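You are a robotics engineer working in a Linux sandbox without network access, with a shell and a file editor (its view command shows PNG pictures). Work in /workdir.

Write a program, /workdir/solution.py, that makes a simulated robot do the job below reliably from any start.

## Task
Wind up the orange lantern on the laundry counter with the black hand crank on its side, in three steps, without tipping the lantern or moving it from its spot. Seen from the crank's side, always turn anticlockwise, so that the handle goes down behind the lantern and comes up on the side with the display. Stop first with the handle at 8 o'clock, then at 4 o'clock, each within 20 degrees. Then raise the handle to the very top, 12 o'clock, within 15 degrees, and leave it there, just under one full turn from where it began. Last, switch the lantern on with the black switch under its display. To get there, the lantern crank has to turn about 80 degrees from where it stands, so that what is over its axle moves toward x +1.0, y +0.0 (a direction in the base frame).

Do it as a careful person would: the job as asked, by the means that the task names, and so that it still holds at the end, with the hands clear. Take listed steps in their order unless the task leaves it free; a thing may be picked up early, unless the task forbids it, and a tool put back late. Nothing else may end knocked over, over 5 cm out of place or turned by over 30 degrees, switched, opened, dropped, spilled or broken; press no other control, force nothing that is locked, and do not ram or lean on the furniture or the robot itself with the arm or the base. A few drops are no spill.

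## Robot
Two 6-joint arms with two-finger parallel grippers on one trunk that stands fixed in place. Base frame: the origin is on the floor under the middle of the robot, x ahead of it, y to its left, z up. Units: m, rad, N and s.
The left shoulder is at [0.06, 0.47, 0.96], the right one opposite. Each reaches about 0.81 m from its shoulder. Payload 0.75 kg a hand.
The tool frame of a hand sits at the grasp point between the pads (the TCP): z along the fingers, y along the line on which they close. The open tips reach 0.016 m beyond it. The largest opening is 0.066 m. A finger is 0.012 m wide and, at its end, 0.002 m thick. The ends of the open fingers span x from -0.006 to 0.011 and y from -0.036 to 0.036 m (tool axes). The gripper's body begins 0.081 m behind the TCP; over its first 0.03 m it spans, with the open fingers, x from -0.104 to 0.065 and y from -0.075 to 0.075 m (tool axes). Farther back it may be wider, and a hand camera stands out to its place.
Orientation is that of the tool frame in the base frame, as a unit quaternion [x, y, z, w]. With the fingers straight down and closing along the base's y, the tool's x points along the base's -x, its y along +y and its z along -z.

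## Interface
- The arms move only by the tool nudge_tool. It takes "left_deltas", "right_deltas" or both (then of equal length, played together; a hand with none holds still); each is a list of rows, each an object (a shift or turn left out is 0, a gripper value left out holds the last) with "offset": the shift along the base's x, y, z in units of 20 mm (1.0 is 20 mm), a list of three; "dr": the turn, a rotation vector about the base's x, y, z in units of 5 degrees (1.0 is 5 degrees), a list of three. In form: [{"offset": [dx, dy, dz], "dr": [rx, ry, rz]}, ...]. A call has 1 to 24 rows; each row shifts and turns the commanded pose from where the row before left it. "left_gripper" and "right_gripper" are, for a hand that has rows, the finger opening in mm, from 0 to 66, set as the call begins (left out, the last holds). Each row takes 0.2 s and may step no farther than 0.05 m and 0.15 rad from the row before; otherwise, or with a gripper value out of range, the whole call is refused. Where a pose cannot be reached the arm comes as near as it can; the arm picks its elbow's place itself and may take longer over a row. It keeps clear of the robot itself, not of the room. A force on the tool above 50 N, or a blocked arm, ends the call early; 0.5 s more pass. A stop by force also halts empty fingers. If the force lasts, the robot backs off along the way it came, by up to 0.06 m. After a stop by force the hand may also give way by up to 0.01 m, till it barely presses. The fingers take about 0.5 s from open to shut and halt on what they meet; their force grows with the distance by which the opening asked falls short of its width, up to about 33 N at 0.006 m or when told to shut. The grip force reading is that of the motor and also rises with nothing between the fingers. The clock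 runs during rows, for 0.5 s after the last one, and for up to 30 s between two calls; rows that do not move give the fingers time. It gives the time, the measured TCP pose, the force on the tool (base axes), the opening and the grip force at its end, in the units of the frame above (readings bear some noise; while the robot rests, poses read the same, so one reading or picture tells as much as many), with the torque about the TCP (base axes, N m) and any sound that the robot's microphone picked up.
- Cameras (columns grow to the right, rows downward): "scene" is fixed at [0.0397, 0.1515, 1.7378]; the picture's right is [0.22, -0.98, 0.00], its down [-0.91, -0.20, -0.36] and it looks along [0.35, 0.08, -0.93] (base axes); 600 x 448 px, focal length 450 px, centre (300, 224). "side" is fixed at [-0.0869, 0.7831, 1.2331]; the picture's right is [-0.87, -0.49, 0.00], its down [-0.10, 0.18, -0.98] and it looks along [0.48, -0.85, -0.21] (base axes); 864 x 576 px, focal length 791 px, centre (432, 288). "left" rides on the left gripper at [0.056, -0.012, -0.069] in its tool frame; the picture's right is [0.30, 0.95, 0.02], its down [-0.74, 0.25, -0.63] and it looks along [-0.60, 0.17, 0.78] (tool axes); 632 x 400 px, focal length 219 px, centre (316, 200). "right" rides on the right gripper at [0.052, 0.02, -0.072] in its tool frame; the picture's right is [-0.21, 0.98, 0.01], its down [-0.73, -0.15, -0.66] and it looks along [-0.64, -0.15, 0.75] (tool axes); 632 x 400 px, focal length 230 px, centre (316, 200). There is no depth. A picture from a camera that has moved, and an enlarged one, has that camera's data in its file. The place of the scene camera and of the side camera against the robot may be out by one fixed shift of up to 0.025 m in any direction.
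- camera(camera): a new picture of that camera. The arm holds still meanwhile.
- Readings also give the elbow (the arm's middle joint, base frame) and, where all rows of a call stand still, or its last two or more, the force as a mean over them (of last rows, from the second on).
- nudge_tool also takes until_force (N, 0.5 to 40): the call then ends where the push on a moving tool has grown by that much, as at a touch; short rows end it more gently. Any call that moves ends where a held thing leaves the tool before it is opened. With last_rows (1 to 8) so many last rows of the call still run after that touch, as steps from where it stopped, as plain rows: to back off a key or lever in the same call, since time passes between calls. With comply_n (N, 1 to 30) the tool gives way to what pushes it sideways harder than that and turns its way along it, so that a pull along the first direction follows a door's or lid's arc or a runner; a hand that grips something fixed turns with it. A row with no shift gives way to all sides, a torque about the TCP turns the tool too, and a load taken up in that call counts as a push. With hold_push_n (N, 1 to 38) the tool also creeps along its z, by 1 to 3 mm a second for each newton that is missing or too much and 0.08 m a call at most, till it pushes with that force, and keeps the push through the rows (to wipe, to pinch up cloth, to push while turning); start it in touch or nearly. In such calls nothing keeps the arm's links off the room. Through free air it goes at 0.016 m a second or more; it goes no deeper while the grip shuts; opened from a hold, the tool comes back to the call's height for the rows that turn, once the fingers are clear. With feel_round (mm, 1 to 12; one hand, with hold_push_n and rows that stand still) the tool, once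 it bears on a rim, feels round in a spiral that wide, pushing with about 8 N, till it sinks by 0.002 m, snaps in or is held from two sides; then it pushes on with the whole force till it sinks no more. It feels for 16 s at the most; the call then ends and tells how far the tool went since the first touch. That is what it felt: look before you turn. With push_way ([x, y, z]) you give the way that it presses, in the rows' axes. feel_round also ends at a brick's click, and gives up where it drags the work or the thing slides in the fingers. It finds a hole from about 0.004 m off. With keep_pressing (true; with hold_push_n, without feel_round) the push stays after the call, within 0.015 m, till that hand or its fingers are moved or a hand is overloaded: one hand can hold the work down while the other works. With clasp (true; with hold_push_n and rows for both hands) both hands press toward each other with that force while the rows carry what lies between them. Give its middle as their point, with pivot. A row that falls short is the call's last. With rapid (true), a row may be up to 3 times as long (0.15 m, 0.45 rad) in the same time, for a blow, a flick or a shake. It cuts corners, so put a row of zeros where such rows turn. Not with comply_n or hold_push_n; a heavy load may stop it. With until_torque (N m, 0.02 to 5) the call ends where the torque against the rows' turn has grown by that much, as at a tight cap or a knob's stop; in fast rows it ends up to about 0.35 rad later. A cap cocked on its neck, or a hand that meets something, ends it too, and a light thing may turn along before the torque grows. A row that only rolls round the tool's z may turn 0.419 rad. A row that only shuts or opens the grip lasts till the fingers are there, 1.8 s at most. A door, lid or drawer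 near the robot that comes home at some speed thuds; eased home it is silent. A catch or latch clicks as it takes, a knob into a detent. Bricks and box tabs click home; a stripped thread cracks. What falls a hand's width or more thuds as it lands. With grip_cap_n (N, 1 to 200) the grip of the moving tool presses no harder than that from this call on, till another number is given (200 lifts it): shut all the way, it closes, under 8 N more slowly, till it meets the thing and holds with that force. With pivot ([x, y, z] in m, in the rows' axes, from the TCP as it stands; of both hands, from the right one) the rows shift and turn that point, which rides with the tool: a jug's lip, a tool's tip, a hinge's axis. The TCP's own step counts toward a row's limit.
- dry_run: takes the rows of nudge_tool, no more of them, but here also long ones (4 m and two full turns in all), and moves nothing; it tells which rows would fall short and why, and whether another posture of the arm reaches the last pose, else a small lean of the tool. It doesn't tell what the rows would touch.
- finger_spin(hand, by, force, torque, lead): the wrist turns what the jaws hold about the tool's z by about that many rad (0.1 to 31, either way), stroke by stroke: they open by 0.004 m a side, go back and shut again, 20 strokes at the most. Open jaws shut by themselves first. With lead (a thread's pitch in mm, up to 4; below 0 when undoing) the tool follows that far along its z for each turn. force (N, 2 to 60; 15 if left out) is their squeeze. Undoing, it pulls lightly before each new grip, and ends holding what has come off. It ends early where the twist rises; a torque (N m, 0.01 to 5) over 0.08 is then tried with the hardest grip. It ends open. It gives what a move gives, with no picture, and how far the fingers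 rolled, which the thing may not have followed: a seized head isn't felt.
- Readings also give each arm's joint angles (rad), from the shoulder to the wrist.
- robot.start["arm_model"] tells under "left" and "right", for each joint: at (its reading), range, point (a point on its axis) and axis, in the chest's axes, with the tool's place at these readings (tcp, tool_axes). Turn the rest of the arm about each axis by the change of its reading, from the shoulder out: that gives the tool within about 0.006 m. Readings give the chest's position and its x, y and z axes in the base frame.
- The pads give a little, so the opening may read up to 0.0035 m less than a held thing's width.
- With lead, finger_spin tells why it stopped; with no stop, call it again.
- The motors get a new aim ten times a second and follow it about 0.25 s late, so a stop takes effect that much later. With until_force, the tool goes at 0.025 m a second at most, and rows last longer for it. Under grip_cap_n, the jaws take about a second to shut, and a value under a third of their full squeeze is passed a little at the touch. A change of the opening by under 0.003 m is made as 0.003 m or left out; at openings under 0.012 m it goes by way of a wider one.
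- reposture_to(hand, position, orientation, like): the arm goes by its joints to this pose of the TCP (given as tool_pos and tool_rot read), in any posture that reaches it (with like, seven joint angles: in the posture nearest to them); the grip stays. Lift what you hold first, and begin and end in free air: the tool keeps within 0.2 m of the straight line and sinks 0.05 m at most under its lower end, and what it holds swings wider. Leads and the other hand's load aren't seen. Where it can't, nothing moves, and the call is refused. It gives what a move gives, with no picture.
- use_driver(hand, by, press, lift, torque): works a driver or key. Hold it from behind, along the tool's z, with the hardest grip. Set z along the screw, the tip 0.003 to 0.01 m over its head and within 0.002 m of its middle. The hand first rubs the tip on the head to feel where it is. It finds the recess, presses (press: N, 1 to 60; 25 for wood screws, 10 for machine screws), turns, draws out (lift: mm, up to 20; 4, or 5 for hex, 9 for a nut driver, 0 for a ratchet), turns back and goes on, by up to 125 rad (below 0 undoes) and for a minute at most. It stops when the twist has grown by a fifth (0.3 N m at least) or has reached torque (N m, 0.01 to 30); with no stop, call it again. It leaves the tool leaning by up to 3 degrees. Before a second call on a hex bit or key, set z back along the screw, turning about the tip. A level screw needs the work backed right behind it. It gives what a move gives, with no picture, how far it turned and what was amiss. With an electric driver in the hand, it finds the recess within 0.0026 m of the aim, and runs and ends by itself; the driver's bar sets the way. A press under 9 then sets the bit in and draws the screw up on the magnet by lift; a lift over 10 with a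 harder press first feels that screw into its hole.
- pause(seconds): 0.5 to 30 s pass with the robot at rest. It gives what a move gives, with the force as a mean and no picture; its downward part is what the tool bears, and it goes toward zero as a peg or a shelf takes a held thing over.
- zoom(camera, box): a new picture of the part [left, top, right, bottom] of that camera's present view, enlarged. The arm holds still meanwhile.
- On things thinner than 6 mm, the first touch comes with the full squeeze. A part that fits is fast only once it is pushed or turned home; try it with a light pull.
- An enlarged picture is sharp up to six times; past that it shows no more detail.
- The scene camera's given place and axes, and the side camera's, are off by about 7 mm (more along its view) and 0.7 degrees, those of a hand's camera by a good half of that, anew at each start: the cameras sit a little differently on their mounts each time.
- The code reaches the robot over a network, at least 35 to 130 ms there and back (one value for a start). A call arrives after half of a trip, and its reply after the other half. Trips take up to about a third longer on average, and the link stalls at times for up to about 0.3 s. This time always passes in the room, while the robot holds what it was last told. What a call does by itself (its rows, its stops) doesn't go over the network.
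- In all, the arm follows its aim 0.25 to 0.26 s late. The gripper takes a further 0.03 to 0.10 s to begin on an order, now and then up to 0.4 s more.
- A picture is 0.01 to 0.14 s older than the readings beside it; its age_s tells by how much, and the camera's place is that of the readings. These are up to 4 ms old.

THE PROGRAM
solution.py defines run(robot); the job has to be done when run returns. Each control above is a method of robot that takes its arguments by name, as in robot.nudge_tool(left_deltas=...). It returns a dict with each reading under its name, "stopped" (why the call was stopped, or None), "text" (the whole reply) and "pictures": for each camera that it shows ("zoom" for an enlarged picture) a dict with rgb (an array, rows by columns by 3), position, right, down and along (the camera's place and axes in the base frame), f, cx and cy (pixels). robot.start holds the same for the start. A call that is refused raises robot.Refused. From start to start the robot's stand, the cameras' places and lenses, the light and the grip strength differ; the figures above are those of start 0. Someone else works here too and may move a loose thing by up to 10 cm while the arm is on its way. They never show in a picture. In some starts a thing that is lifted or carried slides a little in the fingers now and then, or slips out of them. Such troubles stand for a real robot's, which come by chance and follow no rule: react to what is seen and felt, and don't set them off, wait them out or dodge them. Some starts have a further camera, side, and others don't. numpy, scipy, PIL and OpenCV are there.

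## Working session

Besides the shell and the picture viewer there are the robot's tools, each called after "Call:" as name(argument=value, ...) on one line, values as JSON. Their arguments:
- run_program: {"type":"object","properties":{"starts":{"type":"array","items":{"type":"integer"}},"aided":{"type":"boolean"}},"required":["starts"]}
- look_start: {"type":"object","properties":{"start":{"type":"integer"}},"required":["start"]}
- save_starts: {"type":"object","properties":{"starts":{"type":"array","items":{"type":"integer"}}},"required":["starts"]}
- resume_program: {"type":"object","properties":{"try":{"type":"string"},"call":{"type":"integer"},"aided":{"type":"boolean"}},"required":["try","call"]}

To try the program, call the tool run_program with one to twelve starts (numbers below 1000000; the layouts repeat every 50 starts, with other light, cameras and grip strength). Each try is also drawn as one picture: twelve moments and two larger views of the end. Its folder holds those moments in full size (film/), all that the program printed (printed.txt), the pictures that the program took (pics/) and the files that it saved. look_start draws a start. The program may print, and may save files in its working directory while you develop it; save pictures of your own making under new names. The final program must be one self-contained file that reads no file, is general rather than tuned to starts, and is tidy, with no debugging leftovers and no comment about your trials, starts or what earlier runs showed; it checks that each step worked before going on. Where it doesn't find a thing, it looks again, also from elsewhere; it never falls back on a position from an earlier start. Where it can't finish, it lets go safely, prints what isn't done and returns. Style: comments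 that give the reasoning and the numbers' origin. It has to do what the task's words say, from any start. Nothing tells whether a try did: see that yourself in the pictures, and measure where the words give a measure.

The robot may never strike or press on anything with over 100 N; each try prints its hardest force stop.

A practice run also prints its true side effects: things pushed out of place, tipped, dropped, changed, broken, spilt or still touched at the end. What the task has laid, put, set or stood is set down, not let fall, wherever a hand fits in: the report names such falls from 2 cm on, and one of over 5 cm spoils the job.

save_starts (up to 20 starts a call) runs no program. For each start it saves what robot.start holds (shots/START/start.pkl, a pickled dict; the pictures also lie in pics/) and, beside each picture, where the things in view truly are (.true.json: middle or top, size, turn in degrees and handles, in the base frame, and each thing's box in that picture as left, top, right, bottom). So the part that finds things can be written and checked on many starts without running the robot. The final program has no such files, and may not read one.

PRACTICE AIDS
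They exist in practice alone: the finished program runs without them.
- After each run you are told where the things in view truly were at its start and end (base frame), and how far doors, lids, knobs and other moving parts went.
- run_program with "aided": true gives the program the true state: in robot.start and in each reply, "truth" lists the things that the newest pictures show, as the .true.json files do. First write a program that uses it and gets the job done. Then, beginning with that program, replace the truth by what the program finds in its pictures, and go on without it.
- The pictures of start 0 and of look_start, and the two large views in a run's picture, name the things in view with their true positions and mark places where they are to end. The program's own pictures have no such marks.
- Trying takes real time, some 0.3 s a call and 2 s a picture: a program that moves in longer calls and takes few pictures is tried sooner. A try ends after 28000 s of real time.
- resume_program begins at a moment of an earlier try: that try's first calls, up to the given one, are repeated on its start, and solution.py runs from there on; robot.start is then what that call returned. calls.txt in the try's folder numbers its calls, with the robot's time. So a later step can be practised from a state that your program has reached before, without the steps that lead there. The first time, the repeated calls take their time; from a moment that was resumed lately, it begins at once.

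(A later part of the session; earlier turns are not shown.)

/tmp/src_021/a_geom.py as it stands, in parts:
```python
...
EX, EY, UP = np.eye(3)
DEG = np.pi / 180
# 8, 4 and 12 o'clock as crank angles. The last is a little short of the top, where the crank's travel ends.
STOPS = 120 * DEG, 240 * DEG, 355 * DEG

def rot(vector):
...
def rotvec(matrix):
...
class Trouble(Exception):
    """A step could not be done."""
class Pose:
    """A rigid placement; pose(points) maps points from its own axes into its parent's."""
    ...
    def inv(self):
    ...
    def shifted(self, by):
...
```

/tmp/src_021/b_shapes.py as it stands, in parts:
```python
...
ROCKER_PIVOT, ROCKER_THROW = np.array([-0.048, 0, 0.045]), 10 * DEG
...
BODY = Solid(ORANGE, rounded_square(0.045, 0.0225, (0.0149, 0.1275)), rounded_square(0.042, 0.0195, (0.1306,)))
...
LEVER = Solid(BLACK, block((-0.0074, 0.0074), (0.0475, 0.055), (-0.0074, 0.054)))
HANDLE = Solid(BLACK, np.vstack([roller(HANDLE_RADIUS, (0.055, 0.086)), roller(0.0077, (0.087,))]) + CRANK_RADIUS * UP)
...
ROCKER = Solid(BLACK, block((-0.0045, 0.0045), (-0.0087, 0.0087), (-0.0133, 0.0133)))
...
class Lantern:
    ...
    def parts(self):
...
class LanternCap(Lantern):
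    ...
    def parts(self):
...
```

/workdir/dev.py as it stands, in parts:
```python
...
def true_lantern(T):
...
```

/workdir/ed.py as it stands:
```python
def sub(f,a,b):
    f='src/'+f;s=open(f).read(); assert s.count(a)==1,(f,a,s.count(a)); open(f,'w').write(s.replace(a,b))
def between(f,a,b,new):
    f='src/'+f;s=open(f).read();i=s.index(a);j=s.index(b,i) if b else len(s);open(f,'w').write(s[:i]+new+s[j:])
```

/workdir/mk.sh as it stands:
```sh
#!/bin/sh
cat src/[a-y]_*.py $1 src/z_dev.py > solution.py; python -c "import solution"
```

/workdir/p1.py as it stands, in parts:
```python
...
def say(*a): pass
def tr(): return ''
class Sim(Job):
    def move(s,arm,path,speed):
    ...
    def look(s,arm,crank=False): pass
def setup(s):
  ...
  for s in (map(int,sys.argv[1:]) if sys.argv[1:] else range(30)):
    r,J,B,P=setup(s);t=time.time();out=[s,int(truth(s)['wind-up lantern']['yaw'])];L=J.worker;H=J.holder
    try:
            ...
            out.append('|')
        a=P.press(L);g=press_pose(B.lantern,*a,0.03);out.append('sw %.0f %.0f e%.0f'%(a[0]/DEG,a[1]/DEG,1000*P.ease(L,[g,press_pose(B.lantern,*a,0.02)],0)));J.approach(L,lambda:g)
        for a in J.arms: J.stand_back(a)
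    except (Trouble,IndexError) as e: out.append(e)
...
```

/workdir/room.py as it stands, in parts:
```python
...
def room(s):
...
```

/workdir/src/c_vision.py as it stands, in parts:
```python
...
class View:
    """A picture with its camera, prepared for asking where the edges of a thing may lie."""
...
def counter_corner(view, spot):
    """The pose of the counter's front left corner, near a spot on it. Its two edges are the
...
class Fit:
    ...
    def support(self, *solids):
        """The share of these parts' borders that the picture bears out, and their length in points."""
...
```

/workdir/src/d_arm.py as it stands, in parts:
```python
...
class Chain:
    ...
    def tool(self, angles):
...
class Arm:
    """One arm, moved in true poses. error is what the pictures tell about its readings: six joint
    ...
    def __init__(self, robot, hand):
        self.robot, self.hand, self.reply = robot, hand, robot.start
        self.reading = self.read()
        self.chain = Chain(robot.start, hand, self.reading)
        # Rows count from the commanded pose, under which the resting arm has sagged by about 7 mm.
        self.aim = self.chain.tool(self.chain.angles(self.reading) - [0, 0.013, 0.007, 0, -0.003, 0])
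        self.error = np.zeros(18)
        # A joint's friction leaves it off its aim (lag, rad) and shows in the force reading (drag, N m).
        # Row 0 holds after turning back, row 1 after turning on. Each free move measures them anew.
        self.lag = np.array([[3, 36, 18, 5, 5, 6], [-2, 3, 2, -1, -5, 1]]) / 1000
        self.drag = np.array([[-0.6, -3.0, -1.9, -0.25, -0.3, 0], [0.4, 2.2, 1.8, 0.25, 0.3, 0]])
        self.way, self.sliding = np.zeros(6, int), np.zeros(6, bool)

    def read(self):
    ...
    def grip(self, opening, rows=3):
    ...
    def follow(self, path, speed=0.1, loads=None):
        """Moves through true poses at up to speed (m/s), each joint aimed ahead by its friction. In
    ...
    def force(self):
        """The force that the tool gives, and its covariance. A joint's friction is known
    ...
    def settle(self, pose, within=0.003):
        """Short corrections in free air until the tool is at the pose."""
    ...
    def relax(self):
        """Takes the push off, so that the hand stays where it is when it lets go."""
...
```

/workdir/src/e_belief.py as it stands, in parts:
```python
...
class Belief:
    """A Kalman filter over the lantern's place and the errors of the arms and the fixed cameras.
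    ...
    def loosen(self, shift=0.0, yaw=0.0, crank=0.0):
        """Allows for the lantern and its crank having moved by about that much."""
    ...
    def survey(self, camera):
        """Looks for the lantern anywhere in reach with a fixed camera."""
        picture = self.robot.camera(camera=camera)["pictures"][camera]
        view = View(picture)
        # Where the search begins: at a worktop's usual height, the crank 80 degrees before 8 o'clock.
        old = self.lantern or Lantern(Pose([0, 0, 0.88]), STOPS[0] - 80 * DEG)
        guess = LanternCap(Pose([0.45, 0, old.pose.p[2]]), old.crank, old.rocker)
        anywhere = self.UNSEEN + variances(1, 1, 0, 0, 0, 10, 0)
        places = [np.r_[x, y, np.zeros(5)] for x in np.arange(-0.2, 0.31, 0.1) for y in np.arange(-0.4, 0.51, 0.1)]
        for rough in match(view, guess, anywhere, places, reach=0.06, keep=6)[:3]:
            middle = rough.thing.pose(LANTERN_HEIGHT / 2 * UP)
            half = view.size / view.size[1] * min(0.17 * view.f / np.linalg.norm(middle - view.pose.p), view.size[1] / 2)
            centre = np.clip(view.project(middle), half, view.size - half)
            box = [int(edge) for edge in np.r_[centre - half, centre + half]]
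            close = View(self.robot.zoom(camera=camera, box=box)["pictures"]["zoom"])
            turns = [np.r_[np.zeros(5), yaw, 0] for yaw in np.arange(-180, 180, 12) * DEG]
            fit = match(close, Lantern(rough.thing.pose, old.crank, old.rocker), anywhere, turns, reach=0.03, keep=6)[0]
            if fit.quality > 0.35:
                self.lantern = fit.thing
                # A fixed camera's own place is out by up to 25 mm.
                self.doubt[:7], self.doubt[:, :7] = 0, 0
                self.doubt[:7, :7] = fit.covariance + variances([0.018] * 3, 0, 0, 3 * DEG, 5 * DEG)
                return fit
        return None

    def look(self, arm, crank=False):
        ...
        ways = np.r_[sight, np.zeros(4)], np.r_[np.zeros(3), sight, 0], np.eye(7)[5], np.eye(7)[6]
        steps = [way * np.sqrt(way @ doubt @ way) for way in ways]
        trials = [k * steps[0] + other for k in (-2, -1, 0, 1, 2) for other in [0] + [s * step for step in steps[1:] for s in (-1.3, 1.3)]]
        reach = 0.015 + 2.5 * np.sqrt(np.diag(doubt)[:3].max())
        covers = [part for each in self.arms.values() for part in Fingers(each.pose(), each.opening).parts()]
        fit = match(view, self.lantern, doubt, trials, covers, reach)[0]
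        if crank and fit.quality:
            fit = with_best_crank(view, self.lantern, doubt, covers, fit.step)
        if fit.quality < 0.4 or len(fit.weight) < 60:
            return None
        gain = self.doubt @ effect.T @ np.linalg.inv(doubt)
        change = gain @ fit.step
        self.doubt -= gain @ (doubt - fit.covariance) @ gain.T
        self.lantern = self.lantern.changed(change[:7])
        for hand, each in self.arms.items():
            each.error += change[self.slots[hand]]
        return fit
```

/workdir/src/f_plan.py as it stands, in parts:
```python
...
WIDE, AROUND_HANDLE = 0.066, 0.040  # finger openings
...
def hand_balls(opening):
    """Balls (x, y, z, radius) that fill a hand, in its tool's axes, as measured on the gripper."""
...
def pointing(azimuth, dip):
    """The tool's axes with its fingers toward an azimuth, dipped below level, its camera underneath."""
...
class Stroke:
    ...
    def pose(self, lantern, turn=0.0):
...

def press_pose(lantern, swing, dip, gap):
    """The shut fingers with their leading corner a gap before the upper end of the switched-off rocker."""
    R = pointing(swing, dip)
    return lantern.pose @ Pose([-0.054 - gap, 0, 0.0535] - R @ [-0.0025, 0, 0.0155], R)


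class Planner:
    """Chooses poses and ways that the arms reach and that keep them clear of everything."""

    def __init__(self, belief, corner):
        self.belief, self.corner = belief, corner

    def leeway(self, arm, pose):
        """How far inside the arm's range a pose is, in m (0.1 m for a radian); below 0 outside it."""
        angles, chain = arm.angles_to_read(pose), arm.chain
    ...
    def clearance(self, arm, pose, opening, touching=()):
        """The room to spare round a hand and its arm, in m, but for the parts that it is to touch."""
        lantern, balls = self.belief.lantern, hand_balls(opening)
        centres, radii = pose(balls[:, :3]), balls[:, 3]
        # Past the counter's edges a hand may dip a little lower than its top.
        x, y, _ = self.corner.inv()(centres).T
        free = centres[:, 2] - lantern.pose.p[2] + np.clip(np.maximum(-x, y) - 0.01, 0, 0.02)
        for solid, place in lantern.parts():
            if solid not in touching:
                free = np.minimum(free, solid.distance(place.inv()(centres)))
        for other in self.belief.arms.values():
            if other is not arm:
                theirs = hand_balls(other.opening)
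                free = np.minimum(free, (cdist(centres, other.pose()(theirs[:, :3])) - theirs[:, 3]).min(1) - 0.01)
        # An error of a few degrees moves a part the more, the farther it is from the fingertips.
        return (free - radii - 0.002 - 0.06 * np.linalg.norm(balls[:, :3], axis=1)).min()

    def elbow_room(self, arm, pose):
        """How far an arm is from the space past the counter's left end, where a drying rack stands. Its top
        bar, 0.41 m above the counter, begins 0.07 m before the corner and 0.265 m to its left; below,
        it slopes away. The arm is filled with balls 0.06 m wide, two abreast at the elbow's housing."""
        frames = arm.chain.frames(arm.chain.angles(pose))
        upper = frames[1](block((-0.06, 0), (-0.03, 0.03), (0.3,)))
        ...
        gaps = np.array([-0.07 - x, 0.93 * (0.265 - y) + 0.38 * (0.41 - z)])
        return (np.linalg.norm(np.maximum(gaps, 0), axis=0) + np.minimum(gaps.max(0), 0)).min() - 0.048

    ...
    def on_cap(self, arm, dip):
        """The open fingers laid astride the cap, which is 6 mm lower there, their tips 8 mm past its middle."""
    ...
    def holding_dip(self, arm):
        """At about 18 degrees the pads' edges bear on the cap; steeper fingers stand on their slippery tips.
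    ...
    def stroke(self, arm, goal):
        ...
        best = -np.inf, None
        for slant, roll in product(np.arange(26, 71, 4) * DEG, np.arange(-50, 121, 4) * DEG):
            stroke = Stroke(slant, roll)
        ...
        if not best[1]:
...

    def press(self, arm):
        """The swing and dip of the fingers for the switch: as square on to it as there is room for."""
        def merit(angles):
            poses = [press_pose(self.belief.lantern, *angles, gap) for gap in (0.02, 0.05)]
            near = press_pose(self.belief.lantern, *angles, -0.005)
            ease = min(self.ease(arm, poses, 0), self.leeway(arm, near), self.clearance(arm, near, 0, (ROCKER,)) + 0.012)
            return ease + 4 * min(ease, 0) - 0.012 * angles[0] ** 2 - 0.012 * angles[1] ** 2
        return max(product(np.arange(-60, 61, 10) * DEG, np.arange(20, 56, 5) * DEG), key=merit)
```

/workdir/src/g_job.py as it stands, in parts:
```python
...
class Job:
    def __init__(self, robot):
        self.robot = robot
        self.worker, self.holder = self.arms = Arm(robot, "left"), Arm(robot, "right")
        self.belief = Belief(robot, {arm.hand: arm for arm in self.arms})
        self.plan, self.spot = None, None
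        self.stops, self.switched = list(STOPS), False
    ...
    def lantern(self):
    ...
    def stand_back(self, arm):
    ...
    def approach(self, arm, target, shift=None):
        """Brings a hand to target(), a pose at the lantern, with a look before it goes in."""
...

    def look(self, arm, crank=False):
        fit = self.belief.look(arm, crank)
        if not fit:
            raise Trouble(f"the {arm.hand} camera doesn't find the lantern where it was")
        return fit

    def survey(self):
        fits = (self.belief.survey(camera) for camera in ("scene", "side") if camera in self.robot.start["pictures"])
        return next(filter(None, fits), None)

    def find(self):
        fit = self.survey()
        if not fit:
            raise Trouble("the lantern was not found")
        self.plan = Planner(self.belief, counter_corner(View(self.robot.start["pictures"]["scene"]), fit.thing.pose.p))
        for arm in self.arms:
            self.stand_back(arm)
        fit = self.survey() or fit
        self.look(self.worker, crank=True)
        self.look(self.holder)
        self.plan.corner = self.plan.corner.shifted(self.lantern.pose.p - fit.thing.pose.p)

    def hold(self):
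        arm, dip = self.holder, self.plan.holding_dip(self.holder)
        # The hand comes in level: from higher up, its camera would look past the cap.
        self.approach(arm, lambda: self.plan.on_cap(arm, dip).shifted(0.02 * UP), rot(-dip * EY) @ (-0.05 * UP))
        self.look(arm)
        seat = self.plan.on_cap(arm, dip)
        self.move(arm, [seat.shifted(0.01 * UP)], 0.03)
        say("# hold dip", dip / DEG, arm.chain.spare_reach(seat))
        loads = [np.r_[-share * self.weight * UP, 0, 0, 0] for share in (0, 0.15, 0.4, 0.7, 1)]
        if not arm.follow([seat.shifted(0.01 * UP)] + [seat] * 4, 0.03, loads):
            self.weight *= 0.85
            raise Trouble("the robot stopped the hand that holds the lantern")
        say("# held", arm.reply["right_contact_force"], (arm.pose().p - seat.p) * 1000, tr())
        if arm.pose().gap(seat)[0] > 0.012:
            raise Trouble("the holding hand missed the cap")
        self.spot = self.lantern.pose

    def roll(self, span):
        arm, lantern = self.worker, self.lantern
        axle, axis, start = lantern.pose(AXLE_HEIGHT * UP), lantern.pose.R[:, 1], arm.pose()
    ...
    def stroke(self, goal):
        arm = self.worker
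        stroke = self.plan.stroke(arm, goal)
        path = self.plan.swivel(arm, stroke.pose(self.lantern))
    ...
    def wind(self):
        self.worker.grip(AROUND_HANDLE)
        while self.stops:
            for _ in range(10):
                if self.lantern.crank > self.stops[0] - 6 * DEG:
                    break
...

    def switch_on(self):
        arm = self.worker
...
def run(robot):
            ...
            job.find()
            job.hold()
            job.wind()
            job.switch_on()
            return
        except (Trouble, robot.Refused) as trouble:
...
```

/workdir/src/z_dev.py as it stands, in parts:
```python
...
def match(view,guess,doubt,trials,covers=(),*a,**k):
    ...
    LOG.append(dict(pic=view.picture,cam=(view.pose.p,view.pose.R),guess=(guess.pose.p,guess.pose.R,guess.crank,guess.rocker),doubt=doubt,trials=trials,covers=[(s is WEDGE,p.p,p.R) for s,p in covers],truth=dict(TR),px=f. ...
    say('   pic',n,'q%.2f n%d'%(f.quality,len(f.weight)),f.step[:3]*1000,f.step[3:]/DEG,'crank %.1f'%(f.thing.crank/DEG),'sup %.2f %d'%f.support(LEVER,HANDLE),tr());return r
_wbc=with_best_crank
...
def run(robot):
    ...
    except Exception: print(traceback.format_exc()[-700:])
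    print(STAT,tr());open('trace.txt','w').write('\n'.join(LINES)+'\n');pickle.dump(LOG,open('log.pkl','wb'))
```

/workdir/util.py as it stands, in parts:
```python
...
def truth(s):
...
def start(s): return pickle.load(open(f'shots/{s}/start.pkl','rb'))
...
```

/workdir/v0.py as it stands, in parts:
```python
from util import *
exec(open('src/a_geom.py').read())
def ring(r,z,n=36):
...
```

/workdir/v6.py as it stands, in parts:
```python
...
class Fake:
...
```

```bash
cd /workdir && cat > v11.py <<'E'
from v6 import *
for s in map(int,sys.argv[1:]):
    out=[s];L=true_lantern(truth(s))
    for c in('scene','side','left','right'):
        r=Fake(s);t=time.time();B=Belief(r,{h:Arm(r,h) for h in('left','right')})
        try: f=B.survey(c)
        except Exception as e: out.append(repr(e)[:40]);continue
        out.append('%s %.0f q%.2f n%d'%(((f.thing.pose.p-L.pose.p)*1000).round().astype(int),rotvec(f.thing.pose.R@L.pose.R.T)[2]/DEG,f.quality,len(f.weight)) if f else '-');out.append('%.0fs |'%(time.time()-t))
    print(*out,flush=True)
E
python v11.py $(seq 0 14) > /tmp/a.txt & python v11.py $(seq 15 29) > /tmp/b.txt; wait; cat /tmp/a.txt /tmp/b.txt | tr -s ' '; python -c "
from util import *
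print(truth(0)['lantern switch']);
for s in range(0,30,3): T=truth(s);print(T['wind-up lantern']['size'],T['canvas shoe']['size'],np.subtract(T['canvas shoe']['centre'],T['wind-up lantern']['centre']))"
```

```text
0 [-18 4 -7] 1 q0.53 n559 1s | [-13 -1 9] 1 q0.62 n752 2s | - 3s | - 3s |
1 [ 9 -1 1] -1 q0.61 n426 2s | [ 13 -23 -1] -1 q0.59 n766 2s | - 3s | - 4s |
2 [-15 10 2] -1 q0.58 n350 1s | [-12 15 7] -1 q0.71 n641 2s | - 4s | - 4s |
3 [ 6 18 4] 0 q0.53 n509 2s | [-6 15 1] 0 q0.64 n768 2s | - 4s | - 4s |
4 [33 4 17] -2 q0.50 n294 2s | [13 -1 -5] -1 q0.56 n750 2s | - 4s | - 4s |
5 [17 -6 4] -1 q0.60 n456 2s | - 3s | - 3s | - 3s |
6 [-21 -6 7] -1 q0.54 n318 1s | - 3s | - 4s | - 3s |
7 [ 6 0 -4] -0 q0.55 n432 2s | [ 16 -12 7] -0 q0.50 n722 2s | - 4s | - 4s |
8 [11 8 12] -0 q0.48 n311 1s | [ 5 17 2] -0 q0.52 n766 3s | - 4s | - 4s |
9 [-10 -3 5] -0 q0.67 n465 2s | [-19 -2 -2] -0 q0.64 n709 2s | - 3s | - 4s |
10 [ 5 -20 -1] -1 q0.62 n413 2s | [ -2 -13 6] 0 q0.62 n809 2s | - 4s | - 4s |
11 [ 3 -5 1] -1 q0.48 n531 2s | [171 379 -22] 76 q0.38 n87 2s | - 4s | - 4s |
12 [-26 12 10] 0 q0.51 n328 1s | - 4s | - 3s | - 4s |
13 [ 6 -9 17] 0 q0.57 n452 1s | - 4s | - 3s | - 4s |
14 [ 7 10 18] -0 q0.69 n470 1s | [ 6 18 2] -1 q0.61 n775 2s | - 3s | - 3s |
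15 [17 16 15] 0 q0.44 n461 1s | [ 8 11 2] -1 q0.41 n766 2s | - 3s | - 1s |
16 [-21 -8 10] -0 q0.56 n506 1s | [-14 -7 7] -0 q0.62 n771 2s | - 4s | - 4s |
17 [ 27 14 -12] -0 q0.48 n318 2s | - 4s | - 4s | - 2s |
18 [-21 -1 -9] 1 q0.63 n356 2s | [-13 4 -2] -0 q0.53 n750 3s | - 4s | - 3s |
19 [-6 2 -1] 0 q0.50 n585 2s | - 4s | - 4s | - 4s |
20 [17 -2 3] -1 q0.60 n284 2s | - 2s | - 3s | - 4s |
21 [-15 0 8] -1 q0.62 n370 2s | [-18 1 -4] 0 q0.66 n710 2s | - 3s | - 4s |
22 [ 15 -17 6] 0 q0.60 n506 1s | [ 17 -11 8] -1 q0.63 n643 2s | - 4s | - 4s |
23 [-1 -6 12] 0 q0.53 n502 2s | [ 1 -15 11] -0 q0.59 n769 2s | - 3s | - 2s |
24 [-4 6 14] -1 q0.54 n277 2s | - 4s | - 3s | - 3s |
25 [-14 -11 10] -0 q0.50 n445 2s | [ 0 -26 -3] -0 q0.60 n705 2s | - 4s | - 4s |
26 [ -4 -16 11] -0 q0.65 n450 2s | - 2s | - 3s | - 4s |
27 [ -8 -13 -4] 1 q0.56 n326 1s | - 3s | - 3s | - 4s |
28 [-12 20 9] 1 q0.66 n344 2s | - 4s | - 3s | - 4s |
29 [ -7 5 -11] -0 q0.58 n514 2s | [-14 3 5] -0 q0.53 n769 2s | - 3s | - 4s |
{'name': 'lantern switch', 'centre': [0.392, 0.151, 0.929], 'handles': [[0.387, 0.151, 0.936]], 'moves': 'turns', 'axis': [-0.02, 1.0, 0.0], 'pivot': [0.393, 0.151, 0.929], 'now': -10.0, 'shut_open': [-10.0, 10.0], 'box': [88, 59, 121, 71]}
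[0.112, 0.112, 0.222] [0.096, 0.277, 0.074] [ 0.006 -0.349 -0.074]
[0.112, 0.112, 0.222] [0.096, 0.277, 0.074] [-0.007 -0.335 -0.074]
[0.112, 0.112, 0.222] [0.096, 0.277, 0.074] [ 0.007 -0.338 -0.074]
[0.112, 0.112, 0.222] [0.096, 0.277, 0.074] [-0.033 -0.34  -0.074]
[0.112, 0.112, 0.222] [0.096, 0.277, 0.074] [-0.017 -0.386 -0.074]
[0.112, 0.112, 0.222] [0.096, 0.277, 0.074] [-0.036 -0.347 -0.074]
[0.112, 0.112, 0.222] [0.096, 0.277, 0.074] [-0.025 -0.339 -0.074]
[0.112, 0.112, 0.222] [0.096, 0.277, 0.074] [-0.062 -0.338 -0.074]
[0.112, 0.112, 0.222] [0.096, 0.277, 0.074] [ 0.01  -0.33  -0.074]
[0.112, 0.112, 0.222] [0.096, 0.277, 0.074] [-0.063 -0.331 -0.074]
```

```bash
cd /workdir && python - <<'E'
from ed import *
sub('f_plan.py',".min() - 0.048",".min() - 0.045")
sub('f_plan.py',"np.arange(26, 71, 4)","np.arange(26, 79, 4)")
between('f_plan.py',"def press_pose","class Planner",'''def press_pose(lantern, swing, dip, gap):
    """The end of the shut fingers a gap before the top edge of the switched-off rocker, where it takes
    the least force. The end is 11 mm high, so it meets the rocker even if it is 5 mm too high or too low."""
    R = pointing(swing, dip)
    edge = ROCKER_PIVOT + rot(-ROCKER_THROW * EY) @ [-0.0045, 0, 0.0133]
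    return lantern.pose @ Pose(edge - gap * EX - R @ [0, 0, 0.0155], R)


''')
sub('f_plan.py',"""        for solid, place in lantern.parts():
            if solid not in""","""        # From 0.18 m to the lantern's right, things up to 0.08 m high lie along the counter's front.
        _, y, z = ((centres - lantern.pose.p) @ self.corner.R).T
        free = np.minimum(free, np.maximum(y + 0.18, z - 0.08))
        for solid, place in lantern.parts():
            if solid not in""")
sub('f_plan.py',"theirs[:, 3]).min(1) - 0.01)","theirs[:, 3]).min(1) - 0.018)")
sub('e_belief.py',"if fit.quality > 0.35:","if fit.quality > 0.35 and len(fit.weight) > 150:")
sub('e_belief.py',"if fit.quality < 0.4 or len(fit.weight) < 60:","if fit.quality < 0.4 or len(fit.weight) < 60 or fit.step[:6] @ np.linalg.solve(doubt[:6, :6], fit.step[:6]) > 30:")
sub('d_arm.py',"        self.error = np.zeros(18)\n","        self.error, self.sounds = np.zeros(18), \"\"\n")
sub('d_arm.py',"            self.reading = self.read()\n            if self.reply","            self.reading = self.read()\n            self.sounds += str(self.reply.get(\"heard\", \"\"))\n            if self.reply")
sub('a_geom.py',"355 * DEG","356 * DEG")
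sub('g_job.py',"self.stops[0] - 6 * DEG","self.stops[0] - 5 * DEG")
sub('g_job.py','self.worker, self.holder = self.arms =','self.left, self.right = self.arms =')
sub('g_job.py','self.plan, self.spot = None, None','self.plan, self.holder, self.spot = None, None, None')
between('g_job.py',"    def look(self","        # The hand comes in level",'''    def look(self, arm, crank=False):
        if self.belief.look(arm, crank):
            return
        say("# LOOK AGAIN")
        self.belief.loosen(0.04, 15 * DEG)
        if not self.belief.look(arm, crank):
            raise Trouble(f"the {arm.hand} camera doesn't find the lantern where it was")

    def survey(self):
        for _ in range(3):
            for camera in ("scene", "side"):
                fit = camera in self.robot.start["pictures"] and self.belief.survey(camera)
                if fit:
                    return fit
            # A hand may hide the lantern. Leaning back at the shoulder takes it up and away from the counter.
            for arm in self.arms:
                angles = arm.chain.angles(arm.pose())
                if angles[1] > -0.5:
                    self.move(arm, [arm.chain.tool(angles + [0, -lean, lean / 2, 0, 0, 0]) for lean in (0.1, 0.2, 0.3)], 0.1)
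        raise Trouble("the lantern was not found")

    def find(self):
        fit = self.survey()
        self.plan = Planner(self.belief, counter_corner(View(self.robot.start["pictures"]["scene"]), fit.thing.pose.p))
        for arm in self.arms:
            self.stand_back(arm)
        fit = self.survey()
        self.look(self.left, crank=True)
        self.look(self.right)
        self.plan.corner = self.plan.corner.shifted(self.lantern.pose.p - fit.thing.pose.p)

    def hold(self, arm):
        if self.holder is arm:
            return
        if self.holder:
            self.let_go()
        if arm.opening < WIDE - 0.005:
            arm.grip(WIDE)
            self.look(arm)
        dip = self.plan.holding_dip(arm)
''')
sub('g_job.py',"        self.spot = self.lantern.pose\n","        self.holder, self.spot = arm, self.lantern.pose\n")
sub('g_job.py',"arm, lantern = self.worker, self.lantern","arm, lantern = self.left, self.lantern")
sub('g_job.py',"        arm = self.worker\n        stroke =","        arm = self.left\n        stroke =")
sub('g_job.py',"        self.worker.grip(AROUND_HANDLE)\n        while self.stops:\n","        self.hold(self.right)\n        self.left.grip(AROUND_HANDLE)\n        while self.stops:\n")
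between('g_job.py',"    def switch_on",None,'''    def press(self, arm, target):
        """Presses the switch harder and harder until it clicks or the lantern itself begins to give way."""
        inward = self.lantern.pose.R[:, 0]
        arm.settle(target(0.007), 0.002)
        arm.sounds = ""
        for push in range(0, 19, 3):
            moved = arm.follow([target(0.007), target(-0.004)], 0.02, [np.r_[push * inward, 0, 0, 0]] * 2)
            if "click" in arm.sounds or not moved or (arm.pose().p - target(-0.007).p) @ inward > 0:
                break
        say("# pressed", push, self.lantern.pose.inv()(arm.pose()([0, 0, 0.0155])) * 1000, tr())
        arm.follow([target(0.004), target(0.012)], 0.04)
        self.switched = "click" in arm.sounds
        self.belief.loosen(0.003, 2 * DEG)

    def switch_on(self):
        # The left hand presses if it gets at the switch within 25 degrees of square on; else the hands swap.
        arm, other = self.arms if abs(self.plan.press(self.left)[0]) < 25 * DEG else self.arms[::-1]
        self.hold(other)
        angles = self.plan.press(arm)
        say("# press", arm.hand, np.array(angles) / DEG)
        self.approach(arm, lambda: press_pose(self.lantern, *angles, 0.03))
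        for rise in (0, -0.004, 0.003):
            self.look(arm)
            arm.grip(0)
            self.move(arm, [press_pose(self.lantern, *angles, 0.012)], 0.05)
            self.look(arm)
            self.press(arm, lambda gap: press_pose(self.lantern, *angles, gap).shifted(rise * UP))
            self.move(arm, [press_pose(self.lantern, *angles, 0.03)], 0.05)
            arm.grip(AROUND_HANDLE)
            if self.switched:
                return
        raise Trouble("the switch didn't click")

    def let_go(self):
        for arm in sorted(self.arms, key=lambda arm: arm is self.holder):
            try:
                arm.relax()
                if arm.opening < AROUND_HANDLE - 0.005:
                    arm.grip(AROUND_HANDLE)
                if self.plan:
                    self.stand_back(arm)
            except (Trouble, self.robot.Refused) as trouble:
                print("While letting go:", trouble)
        self.holder = None
        self.belief.loosen(0.003, 2 * DEG)


def run(robot):
    job = Job(robot)
    for _ in range(3):
        try:
            job.find()
            if job.stops:
                job.wind()
            if not job.switched:
                job.switch_on()
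            return
        except (Trouble, robot.Refused) as trouble:
            say("# TROUBLE", trouble)
            print("Letting go:", trouble)
        finally:
            job.let_go()
    print("Not done")
''')
sub('z_dev.py',"'sup %.2f %d'%f.support(LEVER,HANDLE),tr());return r","'sup %.2f %d'%f.support(LEVER,HANDLE),'chi %.0f'%(f.step[:6]@np.linalg.solve(doubt[:6,:6],f.step[:6])),tr());return r")
sub('z_dev.py',"print(STAT,tr());","print(STAT,tr(),[l[:90] for l in LINES if l.startswith(('NOTE','# LOOK')) and 'click' not in l][:4],[l[2:32] for l in LINES if l.startswith('# pressed')]);")
E
python - <<'E'
s=open('/workdir/p1.py').read()
s=s.replace("L=J.worker;H=J.holder","L=J.left;H=J.right")
s=s.replace("        a=P.press(L);g=","""        if abs(P.press(L)[0])>25*DEG:
            for a in J.arms: J.stand_back(a)
            L,H=H,L;r.start['left_opening']=0.066;d=P.holding_dip(H);J.approach(H,lambda:P.on_cap(H,d).shifted(0.02*UP),rot(-d*EY)@(-0.05*UP));H.reading=P.on_cap(H,d);out.append('SWAP d%.0f k%.0f'%(d/DEG,1000*P.elbow_room(H,H.reading)))
        a=P.press(L);g=""").replace("J.approach(L,lambda:g)\n        for a in J.arms","J.approach(L,lambda:g)\n        for a in (L,H)")
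open('/workdir/p1.py','w').write(s)
E
./mk.sh; sh pp.sh
```

```text
20 -147 d20/88 *46/58:16e4 42/58:11e8 42/58:11e8 42/58:11e7 42/58:16e4 42/54:16e3 | 42/54:20e5 42/50:20e5 42/46:27e3 42/38:27e3 42/38:27e11 | 42/42:29e11 50/42:29e10 50/38:19e12 50/42:19e12 50/46:19e12 | sw 0 20 e12 18s
27 -142 d21/125 *62/106:27e8 50/98:18e2 <none 0s> *42/58:12e12 42/58:12e11 42/54:12e11 | 42/54:20e7 42/46:20e4 42/46:27e3 42/38:27e3 34/38:27e10 | 46/46:39e4 54/38:26e8 54/46:26e7 54/50:26e7 | sw -10 20 e12 23s
13 -141 d24/161 *70/110:20e1 66/102:12e-1 70/90:4e1 70/90:4e1 *70/74:4e-1 no grip on the handle is within reach 4s
12 -139 d18/76 *38/54:20e9 38/54:20e10 38/54:20e9 38/50:20e10 | 38/50:30e9 42/46:45e3 38/38:45e6 | 26/38:39e7 54/38:39e1 58/46:39e-0 | sw -10 20 e12 22s
26 -138 d20/84 *34/114:27e10 42/98:18e3 <none 0s> <j0.2 9s k17> *38/54:18e9 38/50:18e10 | 38/50:24e10 38/46:32e6 42/34:32e3 34/26:32e7 | 26/30:39e2 26/22:26e0 26/26:17e1 26/22:11e5 26/42:23e-1 | sw -10 20 e12 36s
17 -137 d19/78 *26/50:40e9 38/42:40e10 | 38/30:40e10 38/22:40e6 34/22:40e10 | 26/38:58e2 26/18:29e3 26/22:29e4 | sw -10 20 e12 <j0.4 6s k15> 24s
6 -126 d18/76 *34/118:40e1 <none 0s> <j0.2 3s k-1> *34/58:40e-0 | 34/50:40e6 34/30:40e4 30/18:40e5 | 26/6:39e2 26/-6:19e4 26/-2:19e1 *78/110:39e1 | sw 0 20 e12 31s
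28 -125 d18/82 *26/58:40e1 30/54:40e6 | 34/42:40e8 38/26:40e5 30/14:40e7 | 26/2:39e4 26/-6:26e4 26/-6:17e4 <none 9s> *78/106:34e8 | sw 0 20 e12 38s
19 -97 d21/114 *42/42:80e3 | 42/34:60e3 42/2:60e3 | 42/6:116e3 | sw 0 20 e12 20s
5 -96 d22/120 *42/-42:40e4 54/-18:40e2 | 58/-22:20e11 42/38:33e3 42/26:33e3 42/14:33e3 | 42/30:58e1 42/42:58e0 | sw 0 20 e12 <j0.2 3s k-2> 18s
15 -95 <j0.1 0s k-34> d19/80 *46/22:80e3 | 42/34:60e3 42/2:60e3 | 42/18:116e2 | sw 0 20 e12 14s
1 -94 d20/87 *34/46:80e10 | 38/18:40e10 38/22:80e6 | 34/2:116e10 | sw 0 20 e12 21s
11 -93 d19/91 *46/26:80e2 | 42/26:60e2 42/10:60e2 | 42/-2:116e2 | sw 0 20 e12 22s
21 -93 d20/82 *38/46:80e10 | 38/18:40e10 38/26:80e5 | 34/2:116e10 | sw 0 20 e12 17s
29 -92 d20/93 *42/110:40e8 46/82:20e9 *46/-26:20e6 | 54/-14:30e2 42/38:45e1 42/26:45e2 | 42/30:58e1 50/-50:58e1 | sw 0 20 e12 <j0.2 9s k16> 35s
24 -91 d15/49 *42/30:80e3 | 42/34:60e3 42/14:60e3 | 42/26:116e3 | sw 0 20 e12 19s
3 -91 d19/79 <j0.6 3s k20> *38/-42:40e1 42/-34:20e7 46/-30:20e9 | 54/-22:20e10 42/38:33e2 42/30:33e3 42/14:33e2 | 42/30:58e1 46/38:29e7 46/42:29e7 | sw 0 20 e12 25s
0 -89 <j0.1 0s k-8> d14/39 <j0.5 2s k14> *42/-42:40e5 50/-18:40e4 | 58/-22:20e12 46/-18:25e2 42/34:37e0 42/22:38e1 | 42/-50:58e2 50/42:58e-0 | sw -10 20 e12 <j0.2 4s k-2> 24s
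9 -89 d21/108 *38/114:40e9 30/106:40e2 | <none 0s> *42/42:40e1 42/30:40e1 42/38:40e4 | 38/38:39e7 42/38:39e6 46/42:39e3 | sw 0 20 e12 21s
14 -87 d19/83 *42/14:80e1 | 42/22:60e1 42/2:60e3 | 42/-2:116e3 | sw 0 20 e12 23s
16 -86 d19/86 *54/-46:40e0 58/-42:20e8 62/-38:20e10 | 70/-26:24e9 66/-26:24e4 66/-30:18e3 62/-34:18e1 <j0.4 4s k19> *46/30:18e4 46/30:18e8 | 42/30:29e6 42/34:44e1 46/34:22e6 46/38:22e6 | sw 0 20 e12 29s
23 -83 d15/43 *42/14:80e2 | 42/34:60e3 38/22:60e6 | 42/6:116e3 | sw -10 20 e12 22s
10 -51 d23/135 *34/114:80e10 | 42/58:30e6 42/50:30e4 46/46:30e1 38/46:30e5 | 30/58:39e9 26/106:77e8 | SWAP d22 k97 sw -40 20 e12 21s
22 -46 d20/106 *34/114:80e10 | 42/58:40e4 42/42:27e3 38/42:27e2 34/42:27e5 | 26/54:39e9 *42/-38:77e10 | SWAP d21 k88 sw -50 20 e12 21s
8 -45 d22/129 *38/106:80e10 | 34/50:40e9 34/38:40e3 38/46:40e3 | 30/66:58e9 26/70:58e9 | SWAP d25 k73 sw -50 20 e12 19s
4 -41 d20/88 *34/106:80e10 | 34/50:40e5 34/42:40e2 30/38:40e2 | 26/58:58e7 26/114:58e9 | SWAP d25 k93 sw -50 20 e12 22s
18 -40 d19/93 *34/106:80e10 | 38/50:30e9 42/42:30e4 38/38:30e2 34/34:30e5 | 26/58:58e6 46/98:29e11 46/102:29e11 | SWAP d24 k43 sw -50 20 e12 18s
2 -37 d18/67 *34/102:80e10 | 34/50:40e9 38/46:40e2 34/42:40e5 | 26/54:58e6 26/118:58e9 | SWAP d26 k56 sw -50 20 e12 17s
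7 -36 d18/66 *34/114:80e10 | 38/54:40e5 42/46:40e1 30/34:40e4 | 26/30:39e5 *42/-42:77e11 | SWAP d23 k68 sw -50 20 e12 22s
25 -35 d16/51 *34/114:80e10 | 34/50:40e6 34/42:40e2 30/38:40e1 | 26/34:39e6 *42/-42:77e8 | SWAP d24 k61 sw -50 20 e12 22s
```

```bash
cd /workdir && cat > k3.py <<'E'
from p1 import *
from room import room
for s in range(30):
    T=truth(s);R,t,_=room(s);R=R@rot(np.arctan2(.12,.99)*UP)
    print((R.T@np.subtract(T['canvas shoe']['centre'],T['wind-up lantern']['centre']))[:2].round(3),end=' ')
print()
for s in map(int,sys.argv[1:]):
  for swap in (0,1):
    r,J,B,P=setup(s);L,H=J.arms[::-1] if swap else J.arms;H.reading=P.on_cap(H,P.holding_dip(H));print(s,L.hand,'swing -60..60')
    for dip in range(15,50,5):
        row=''
        for sw in range(-60,61,10):
            ps=[press_pose(B.lantern,sw*DEG,dip*DEG,g) for g in(-0.005,0.012,0.03)];A=B.arms;B.arms={};c0=min(P.clearance(L,p,0) for p in ps[1:]);B.arms=A
            th=hand_balls(.066);b=hand_balls(0);o=min((cdist(p(b[:,:3]),H.pose()(th[:,:3]))-th[:,3]-b[:,3:]).min() for p in ps)
            row+=' %3d/%-3d'%(c0*1000,o*1000) if min(P.leeway(L,p) for p in ps)>0 else '    .   '
        print(dip,row)
E
python k3.py 2 10 0
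```

```text
[-0.036 -0.347] [-0.041 -0.348] [-0.013 -0.343] [-0.028 -0.334] [-0.029 -0.333] [-0.04  -0.334] [-0.028 -0.337] [-0.036 -0.355] [-0.039 -0.367] [-0.036 -0.34 ] [-0.02  -0.341] [-0.031 -0.331] [-0.029 -0.385] [-0.034 -0.352] [-0.037 -0.342] [-0.031 -0.347] [-0.025 -0.348] [-0.027 -0.347] [-0.041 -0.337] [-0.033 -0.339] [-0.024 -0.346] [-0.043 -0.341] [-0.032 -0.339] [-0.021 -0.349] [-0.028 -0.329] [-0.038 -0.351] [-0.024 -0.344] [-0.03  -0.336] [-0.022 -0.331] [-0.022 -0.331] 
2 left swing -60..60
15    7/25    7/23    7/17    4/12  -16/10     .       .       .       .       .       .       .       .   
20    7/12    7/11    7/4     4/0    -7/-2     .       .       .       .       .       .       .       .   
25    7/2     7/0     7/-6    5/-12  -6/-15    .       .       .       .       .       .       .       .   
30    7/-1    6/-8    6/-16   6/-23   0/-27  -5/-25    .       .       .       .       .       .       .   
35    6/-12   6/-16   6/-20   6/-24   2/-26   0/-23    .       .       .       .       .       .       .   
40   -1/-18   2/-22   6/-24   6/-26   6/-30   6/-27    .       .       .       .       .       .       .   
45  -10/-23  -8/-22  -5/-24  -3/-25  -1/-23   0/-25    .       .       .       .       .       .       .   
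2 right swing -60..60
15    7/35    7/43    7/52    4/62  -16/71  -22/78     .    -28/87  -34/86  -34/85  -34/83  -34/81  -34/78 
20    7/24    7/33    7/42    4/51   -7/60  -16/66  -17/71  -24/74  -24/73  -24/72  -24/70  -24/67  -24/65 
25    7/17    7/24    7/32    5/41   -6/48   -8/54     .    -14/61  -14/60  -14/59  -14/57  -14/54  -14/52 
30    7/9     6/16    6/24    6/30    0/36   -5/41     .       .    -10/47  -14/46  -14/44  -14/41  -13/38 
35    6/3     6/8     6/14    6/20    2/25    0/29     .       .    -10/34  -14/32  -14/30  -14/28  -13/25 
40   -1/-1    2/2     6/6     6/9     6/13    6/17    6/19   -2/21   -9/21  -13/19  -13/17  -13/15  -12/13 
45     .     -8/-4   -5/-1   -3/0    -1/2     0/4     1/6    -1/8    -7/7   -11/6   -11/4   -11/2   -10/0  
10 left swing -60..60
15    7/32    7/33    7/30    7/23     .       .       .       .       .       .       .       .       .   
20    7/20    7/20    7/18    7/11     .       .       .       .       .       .       .       .       .   
25    7/9     7/9     7/7     7/0      .       .       .       .       .       .       .       .       .   
30    7/2     6/1     6/-1    6/-9     .       .       .       .       .       .       .       .       .   
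35    6/-2    6/-4    6/-9    6/-15    .       .       .       .       .       .       .       .       .   
40   -1/-9    2/-13   6/-18   6/-23    .       .       .       .       .       .       .       .       .   
45  -10/-21  -8/-23  -5/-26  -3/-28    .       .       .       .       .       .       .       .       .   
10 right swing -60..60
15    7/29    7/35    7/44    7/53  -16/63  -22/72  -28/79     .    -34/86  -34/84  -34/81  -34/79  -34/76 
20    7/17    7/24    7/33    7/43   -4/52  -13/60  -17/66     .    -24/73  -24/71  -24/68  -24/66  -24/63 
25    7/9     7/16    7/25    7/33   -3/41   -8/48   -8/54     .    -14/60  -14/58  -14/55  -14/53  -14/50 
30    7/3     6/9     6/16    6/24    0/31   -2/36   -6/42     .     -8/47  -12/45  -13/42  -13/40  -12/37 
35    6/0     6/3     6/9     6/14    5/20    0/25    0/29     .       .    -12/32  -12/29  -12/27  -11/24 
40   -1/-4    2/-1    6/2     6/6     6/10    6/13    6/16     .       .    -11/18  -11/16  -11/14  -10/11 
45  -10/-9   -8/-7   -5/-5   -3/-2   -1/0     0/2     1/4     0/6    -5/7    -9/5    -9/3   -10/1   -10/0  
0 left swing -60..60
15    3/68     .       .      3/58    7/52    7/46    7/39    7/33    7/30    7/27    4/16   -7/4   -16/-6 
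20    7/55     .       .      7/46    7/39    7/33    7/28    7/22    7/18    7/18    7/9     1/-2   -2/-15
25    7/42     .      7/39    7/35    7/28    7/21    7/15    7/10    7/8     7/9     7/5     7/-6    7/-17
30    7/29     .      6/26    6/22    7/17    7/10    7/3     7/-1    7/-4    6/-2    6/-3    6/-4    7/-17
35    6/16     .       .      6/10    6/5     6/1     7/-4    6/-10   6/-12   6/-9    6/-12   6/-12   6/-15
40   -1/3      .       .      6/0     6/-4    6/-9    6/-13   6/-14   6/-13   6/-15   6/-14   2/-13  -1/-15
45  -10/-8     .     -5/-11  -3/-13  -1/-14   0/-13   1/-12   0/-13  -1/-15  -3/-15  -5/-14  -8/-13 -10/-13
0 right swing -60..60
15     .       .       .       .       .       .       .      7/44    7/45    7/47    4/50   -7/55     .   
20     .       .       .       .       .       .       .       .      7/32    7/34    7/37    1/42     .   
25     .       .       .       .       .       .       .       .      7/19    7/21    7/25    7/29     .   
30     .       .       .       .       .       .       .       .      7/7     6/9     6/13    6/16     .   
35     .       .       .       .       .       .       .       .      6/0     6/1     6/3     6/4     6/7  
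40     .       .       .       .       .       .       .       .      6/-3    6/-4    6/-5    2/-4   -1/-2 
45     .       .       .       .       .       .       .       .       .     -3/-8   -5/-7   -8/-7  -10/-8 
```

```bash
cd /workdir && python - <<'E'
from ed import *
between('f_plan.py',"        # From 0.18 m to the lantern's right","        for solid, place in lantern.parts():","")
sub('f_plan.py',"def press_pose(lantern, swing, dip, gap):","def press_pose(lantern, swing, dip, bank, gap):")
sub('f_plan.py',"    R = pointing(swing, dip)\n","    R = pointing(swing, dip) @ rot(bank * UP)\n")
between('f_plan.py',"    def press(self",None,'''    def press(self, arm):
        """The swing, dip and bank of the hand for the switch: as square on to it as there is room for."""
        def merit(angles):
            poses = [press_pose(self.belief.lantern, *angles, gap) for gap in (0.02, 0.05)]
            near = press_pose(self.belief.lantern, *angles, -0.012)
            ease = min(self.ease(arm, poses, 0), self.ease(arm, [near], 0, (ROCKER, BODY)))
            return ease + 4 * min(ease, 0) - np.square(angles) @ [0.012, 0.012, 0.008]
        return max(product(np.arange(-60, 61, 10) * DEG, np.arange(15, 46, 5) * DEG, np.arange(-45, 46, 15) * DEG), key=merit)
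''')
sub('g_job.py','self.left, self.right = self.arms =','self.worker, self.holder = self.arms =')
sub('g_job.py','self.plan, self.holder, self.spot = None, None, None','self.plan, self.spot = None, None')
between('g_job.py',"    def hold(self, arm):","        # The hand comes in level","""    def hold(self):
        arm, dip = self.holder, self.plan.holding_dip(self.holder)
""")
sub('g_job.py',"        self.holder, self.spot = arm, self.lantern.pose\n","        self.spot = self.lantern.pose\n")
sub('g_job.py',"        self.hold(self.right)\n","")
between('g_job.py',"        # The left hand presses if","        angles = self.plan.press","        arm = self.worker\n")
sub('g_job.py',"sorted(self.arms, key=lambda arm: arm is self.holder)","self.arms")
sub('g_job.py',"        self.holder = None\n        self.belief.loosen(0.003, 2 * DEG)\n","")
sub('g_job.py',"""            if job.stops:
                job.wind()
            if not job.switched:
                job.switch_on()
""","""            job.hold()
            job.wind()
            job.switch_on()
""")
s=open('src/g_job.py').read().replace('self.left','self.worker').replace('self.right','self.holder');open('src/g_job.py','w').write(s)
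s=open('/workdir/p1.py').read()
s=s.replace("L=J.left;H=J.right","L=J.worker;H=J.holder")
i=s.index("        if abs(P.press(L)");j=s.index("        a=P.press(L)");s=s[:i]+s[j:]
s=s.replace("'sw %.0f %.0f e%.0f'%(a[0]/DEG,a[1]/DEG,","'sw %.0f %.0f %.0f e%.0f'%(a[0]/DEG,a[1]/DEG,a[2]/DEG,")
open('/workdir/p1.py','w').write(s)
E
./mk.sh; cat > k3.py <<'E'
from p1 import *
for s in range(30):
    r,J,B,P=setup(s);L,H=J.arms;H.reading=P.on_cap(H,P.holding_dip(H));B.lantern.crank=STOPS[2];t=time.time();a=P.press(L)
    ps=[press_pose(B.lantern,*a,g) for g in(-0.012,0.012,0.03)];th=hand_balls(.066);b=hand_balls(0);o=min((cdist(p(b[:,:3]),H.pose()(th[:,:3]))-th[:,3]-b[:,3:]).min() for p in ps)
    print(s,(np.array(a)/DEG).round(),round(o*1000),'%.1fs'%(time.time()-t),end=' | ')
E
python k3.py
```

```text
0 [  0.  20. -15.] 37 1.1s | 1 [ 0. 15.  0.] 38 1.0s | 2 [-30.  15. -30.] 39 0.6s | 3 [ 0. 15.  0.] 37 1.1s | 4 [-30.  15. -30.] 41 0.6s | 5 [ 0. 15.  0.] 44 1.1s | 6 [ 0. 20.  0.] 59 1.3s | 7 [-30.  15. -30.] 34 0.5s | 8 [-30.  15. -30.] 44 0.6s | 9 [ 0. 15.  0.] 37 0.8s | 10 [-30.  15. -15.] 36 0.5s | 11 [ 0. 15.  0.] 41 1.1s | 12 [-10.  15. -15.] 85 1.1s | 13 [-10.  15. -15.] 83 1.3s | 14 [ 0. 15. 15.] 37 1.2s | 15 [ 0. 15.  0.] 45 1.2s | 16 [  0.  15. -15.] 46 1.1s | 17 [-10.  15. -15.] 85 1.2s | 18 [-30.  15. -30.] 40 0.6s | 19 [  0.  20. -15.] 43 1.1s | 20 [-10.  15. -15.] 86 1.3s | 21 [ 0. 15.  0.] 37 1.1s | 22 [-40.  15. -30.] 39 0.5s | 23 [  0.  15. -15.] 41 1.1s | 24 [ 0. 15.  0.] 39 1.2s | 25 [-20.  20. -45.] 33 0.6s | 26 [-10.  15. -15.] 84 1.2s | 27 [-10.  20. -15.] 72 1.3s | 28 [ 0. 20.  0.] 59 1.0s | 29 [ 0. 15.  0.] 38 0.9s | 
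```

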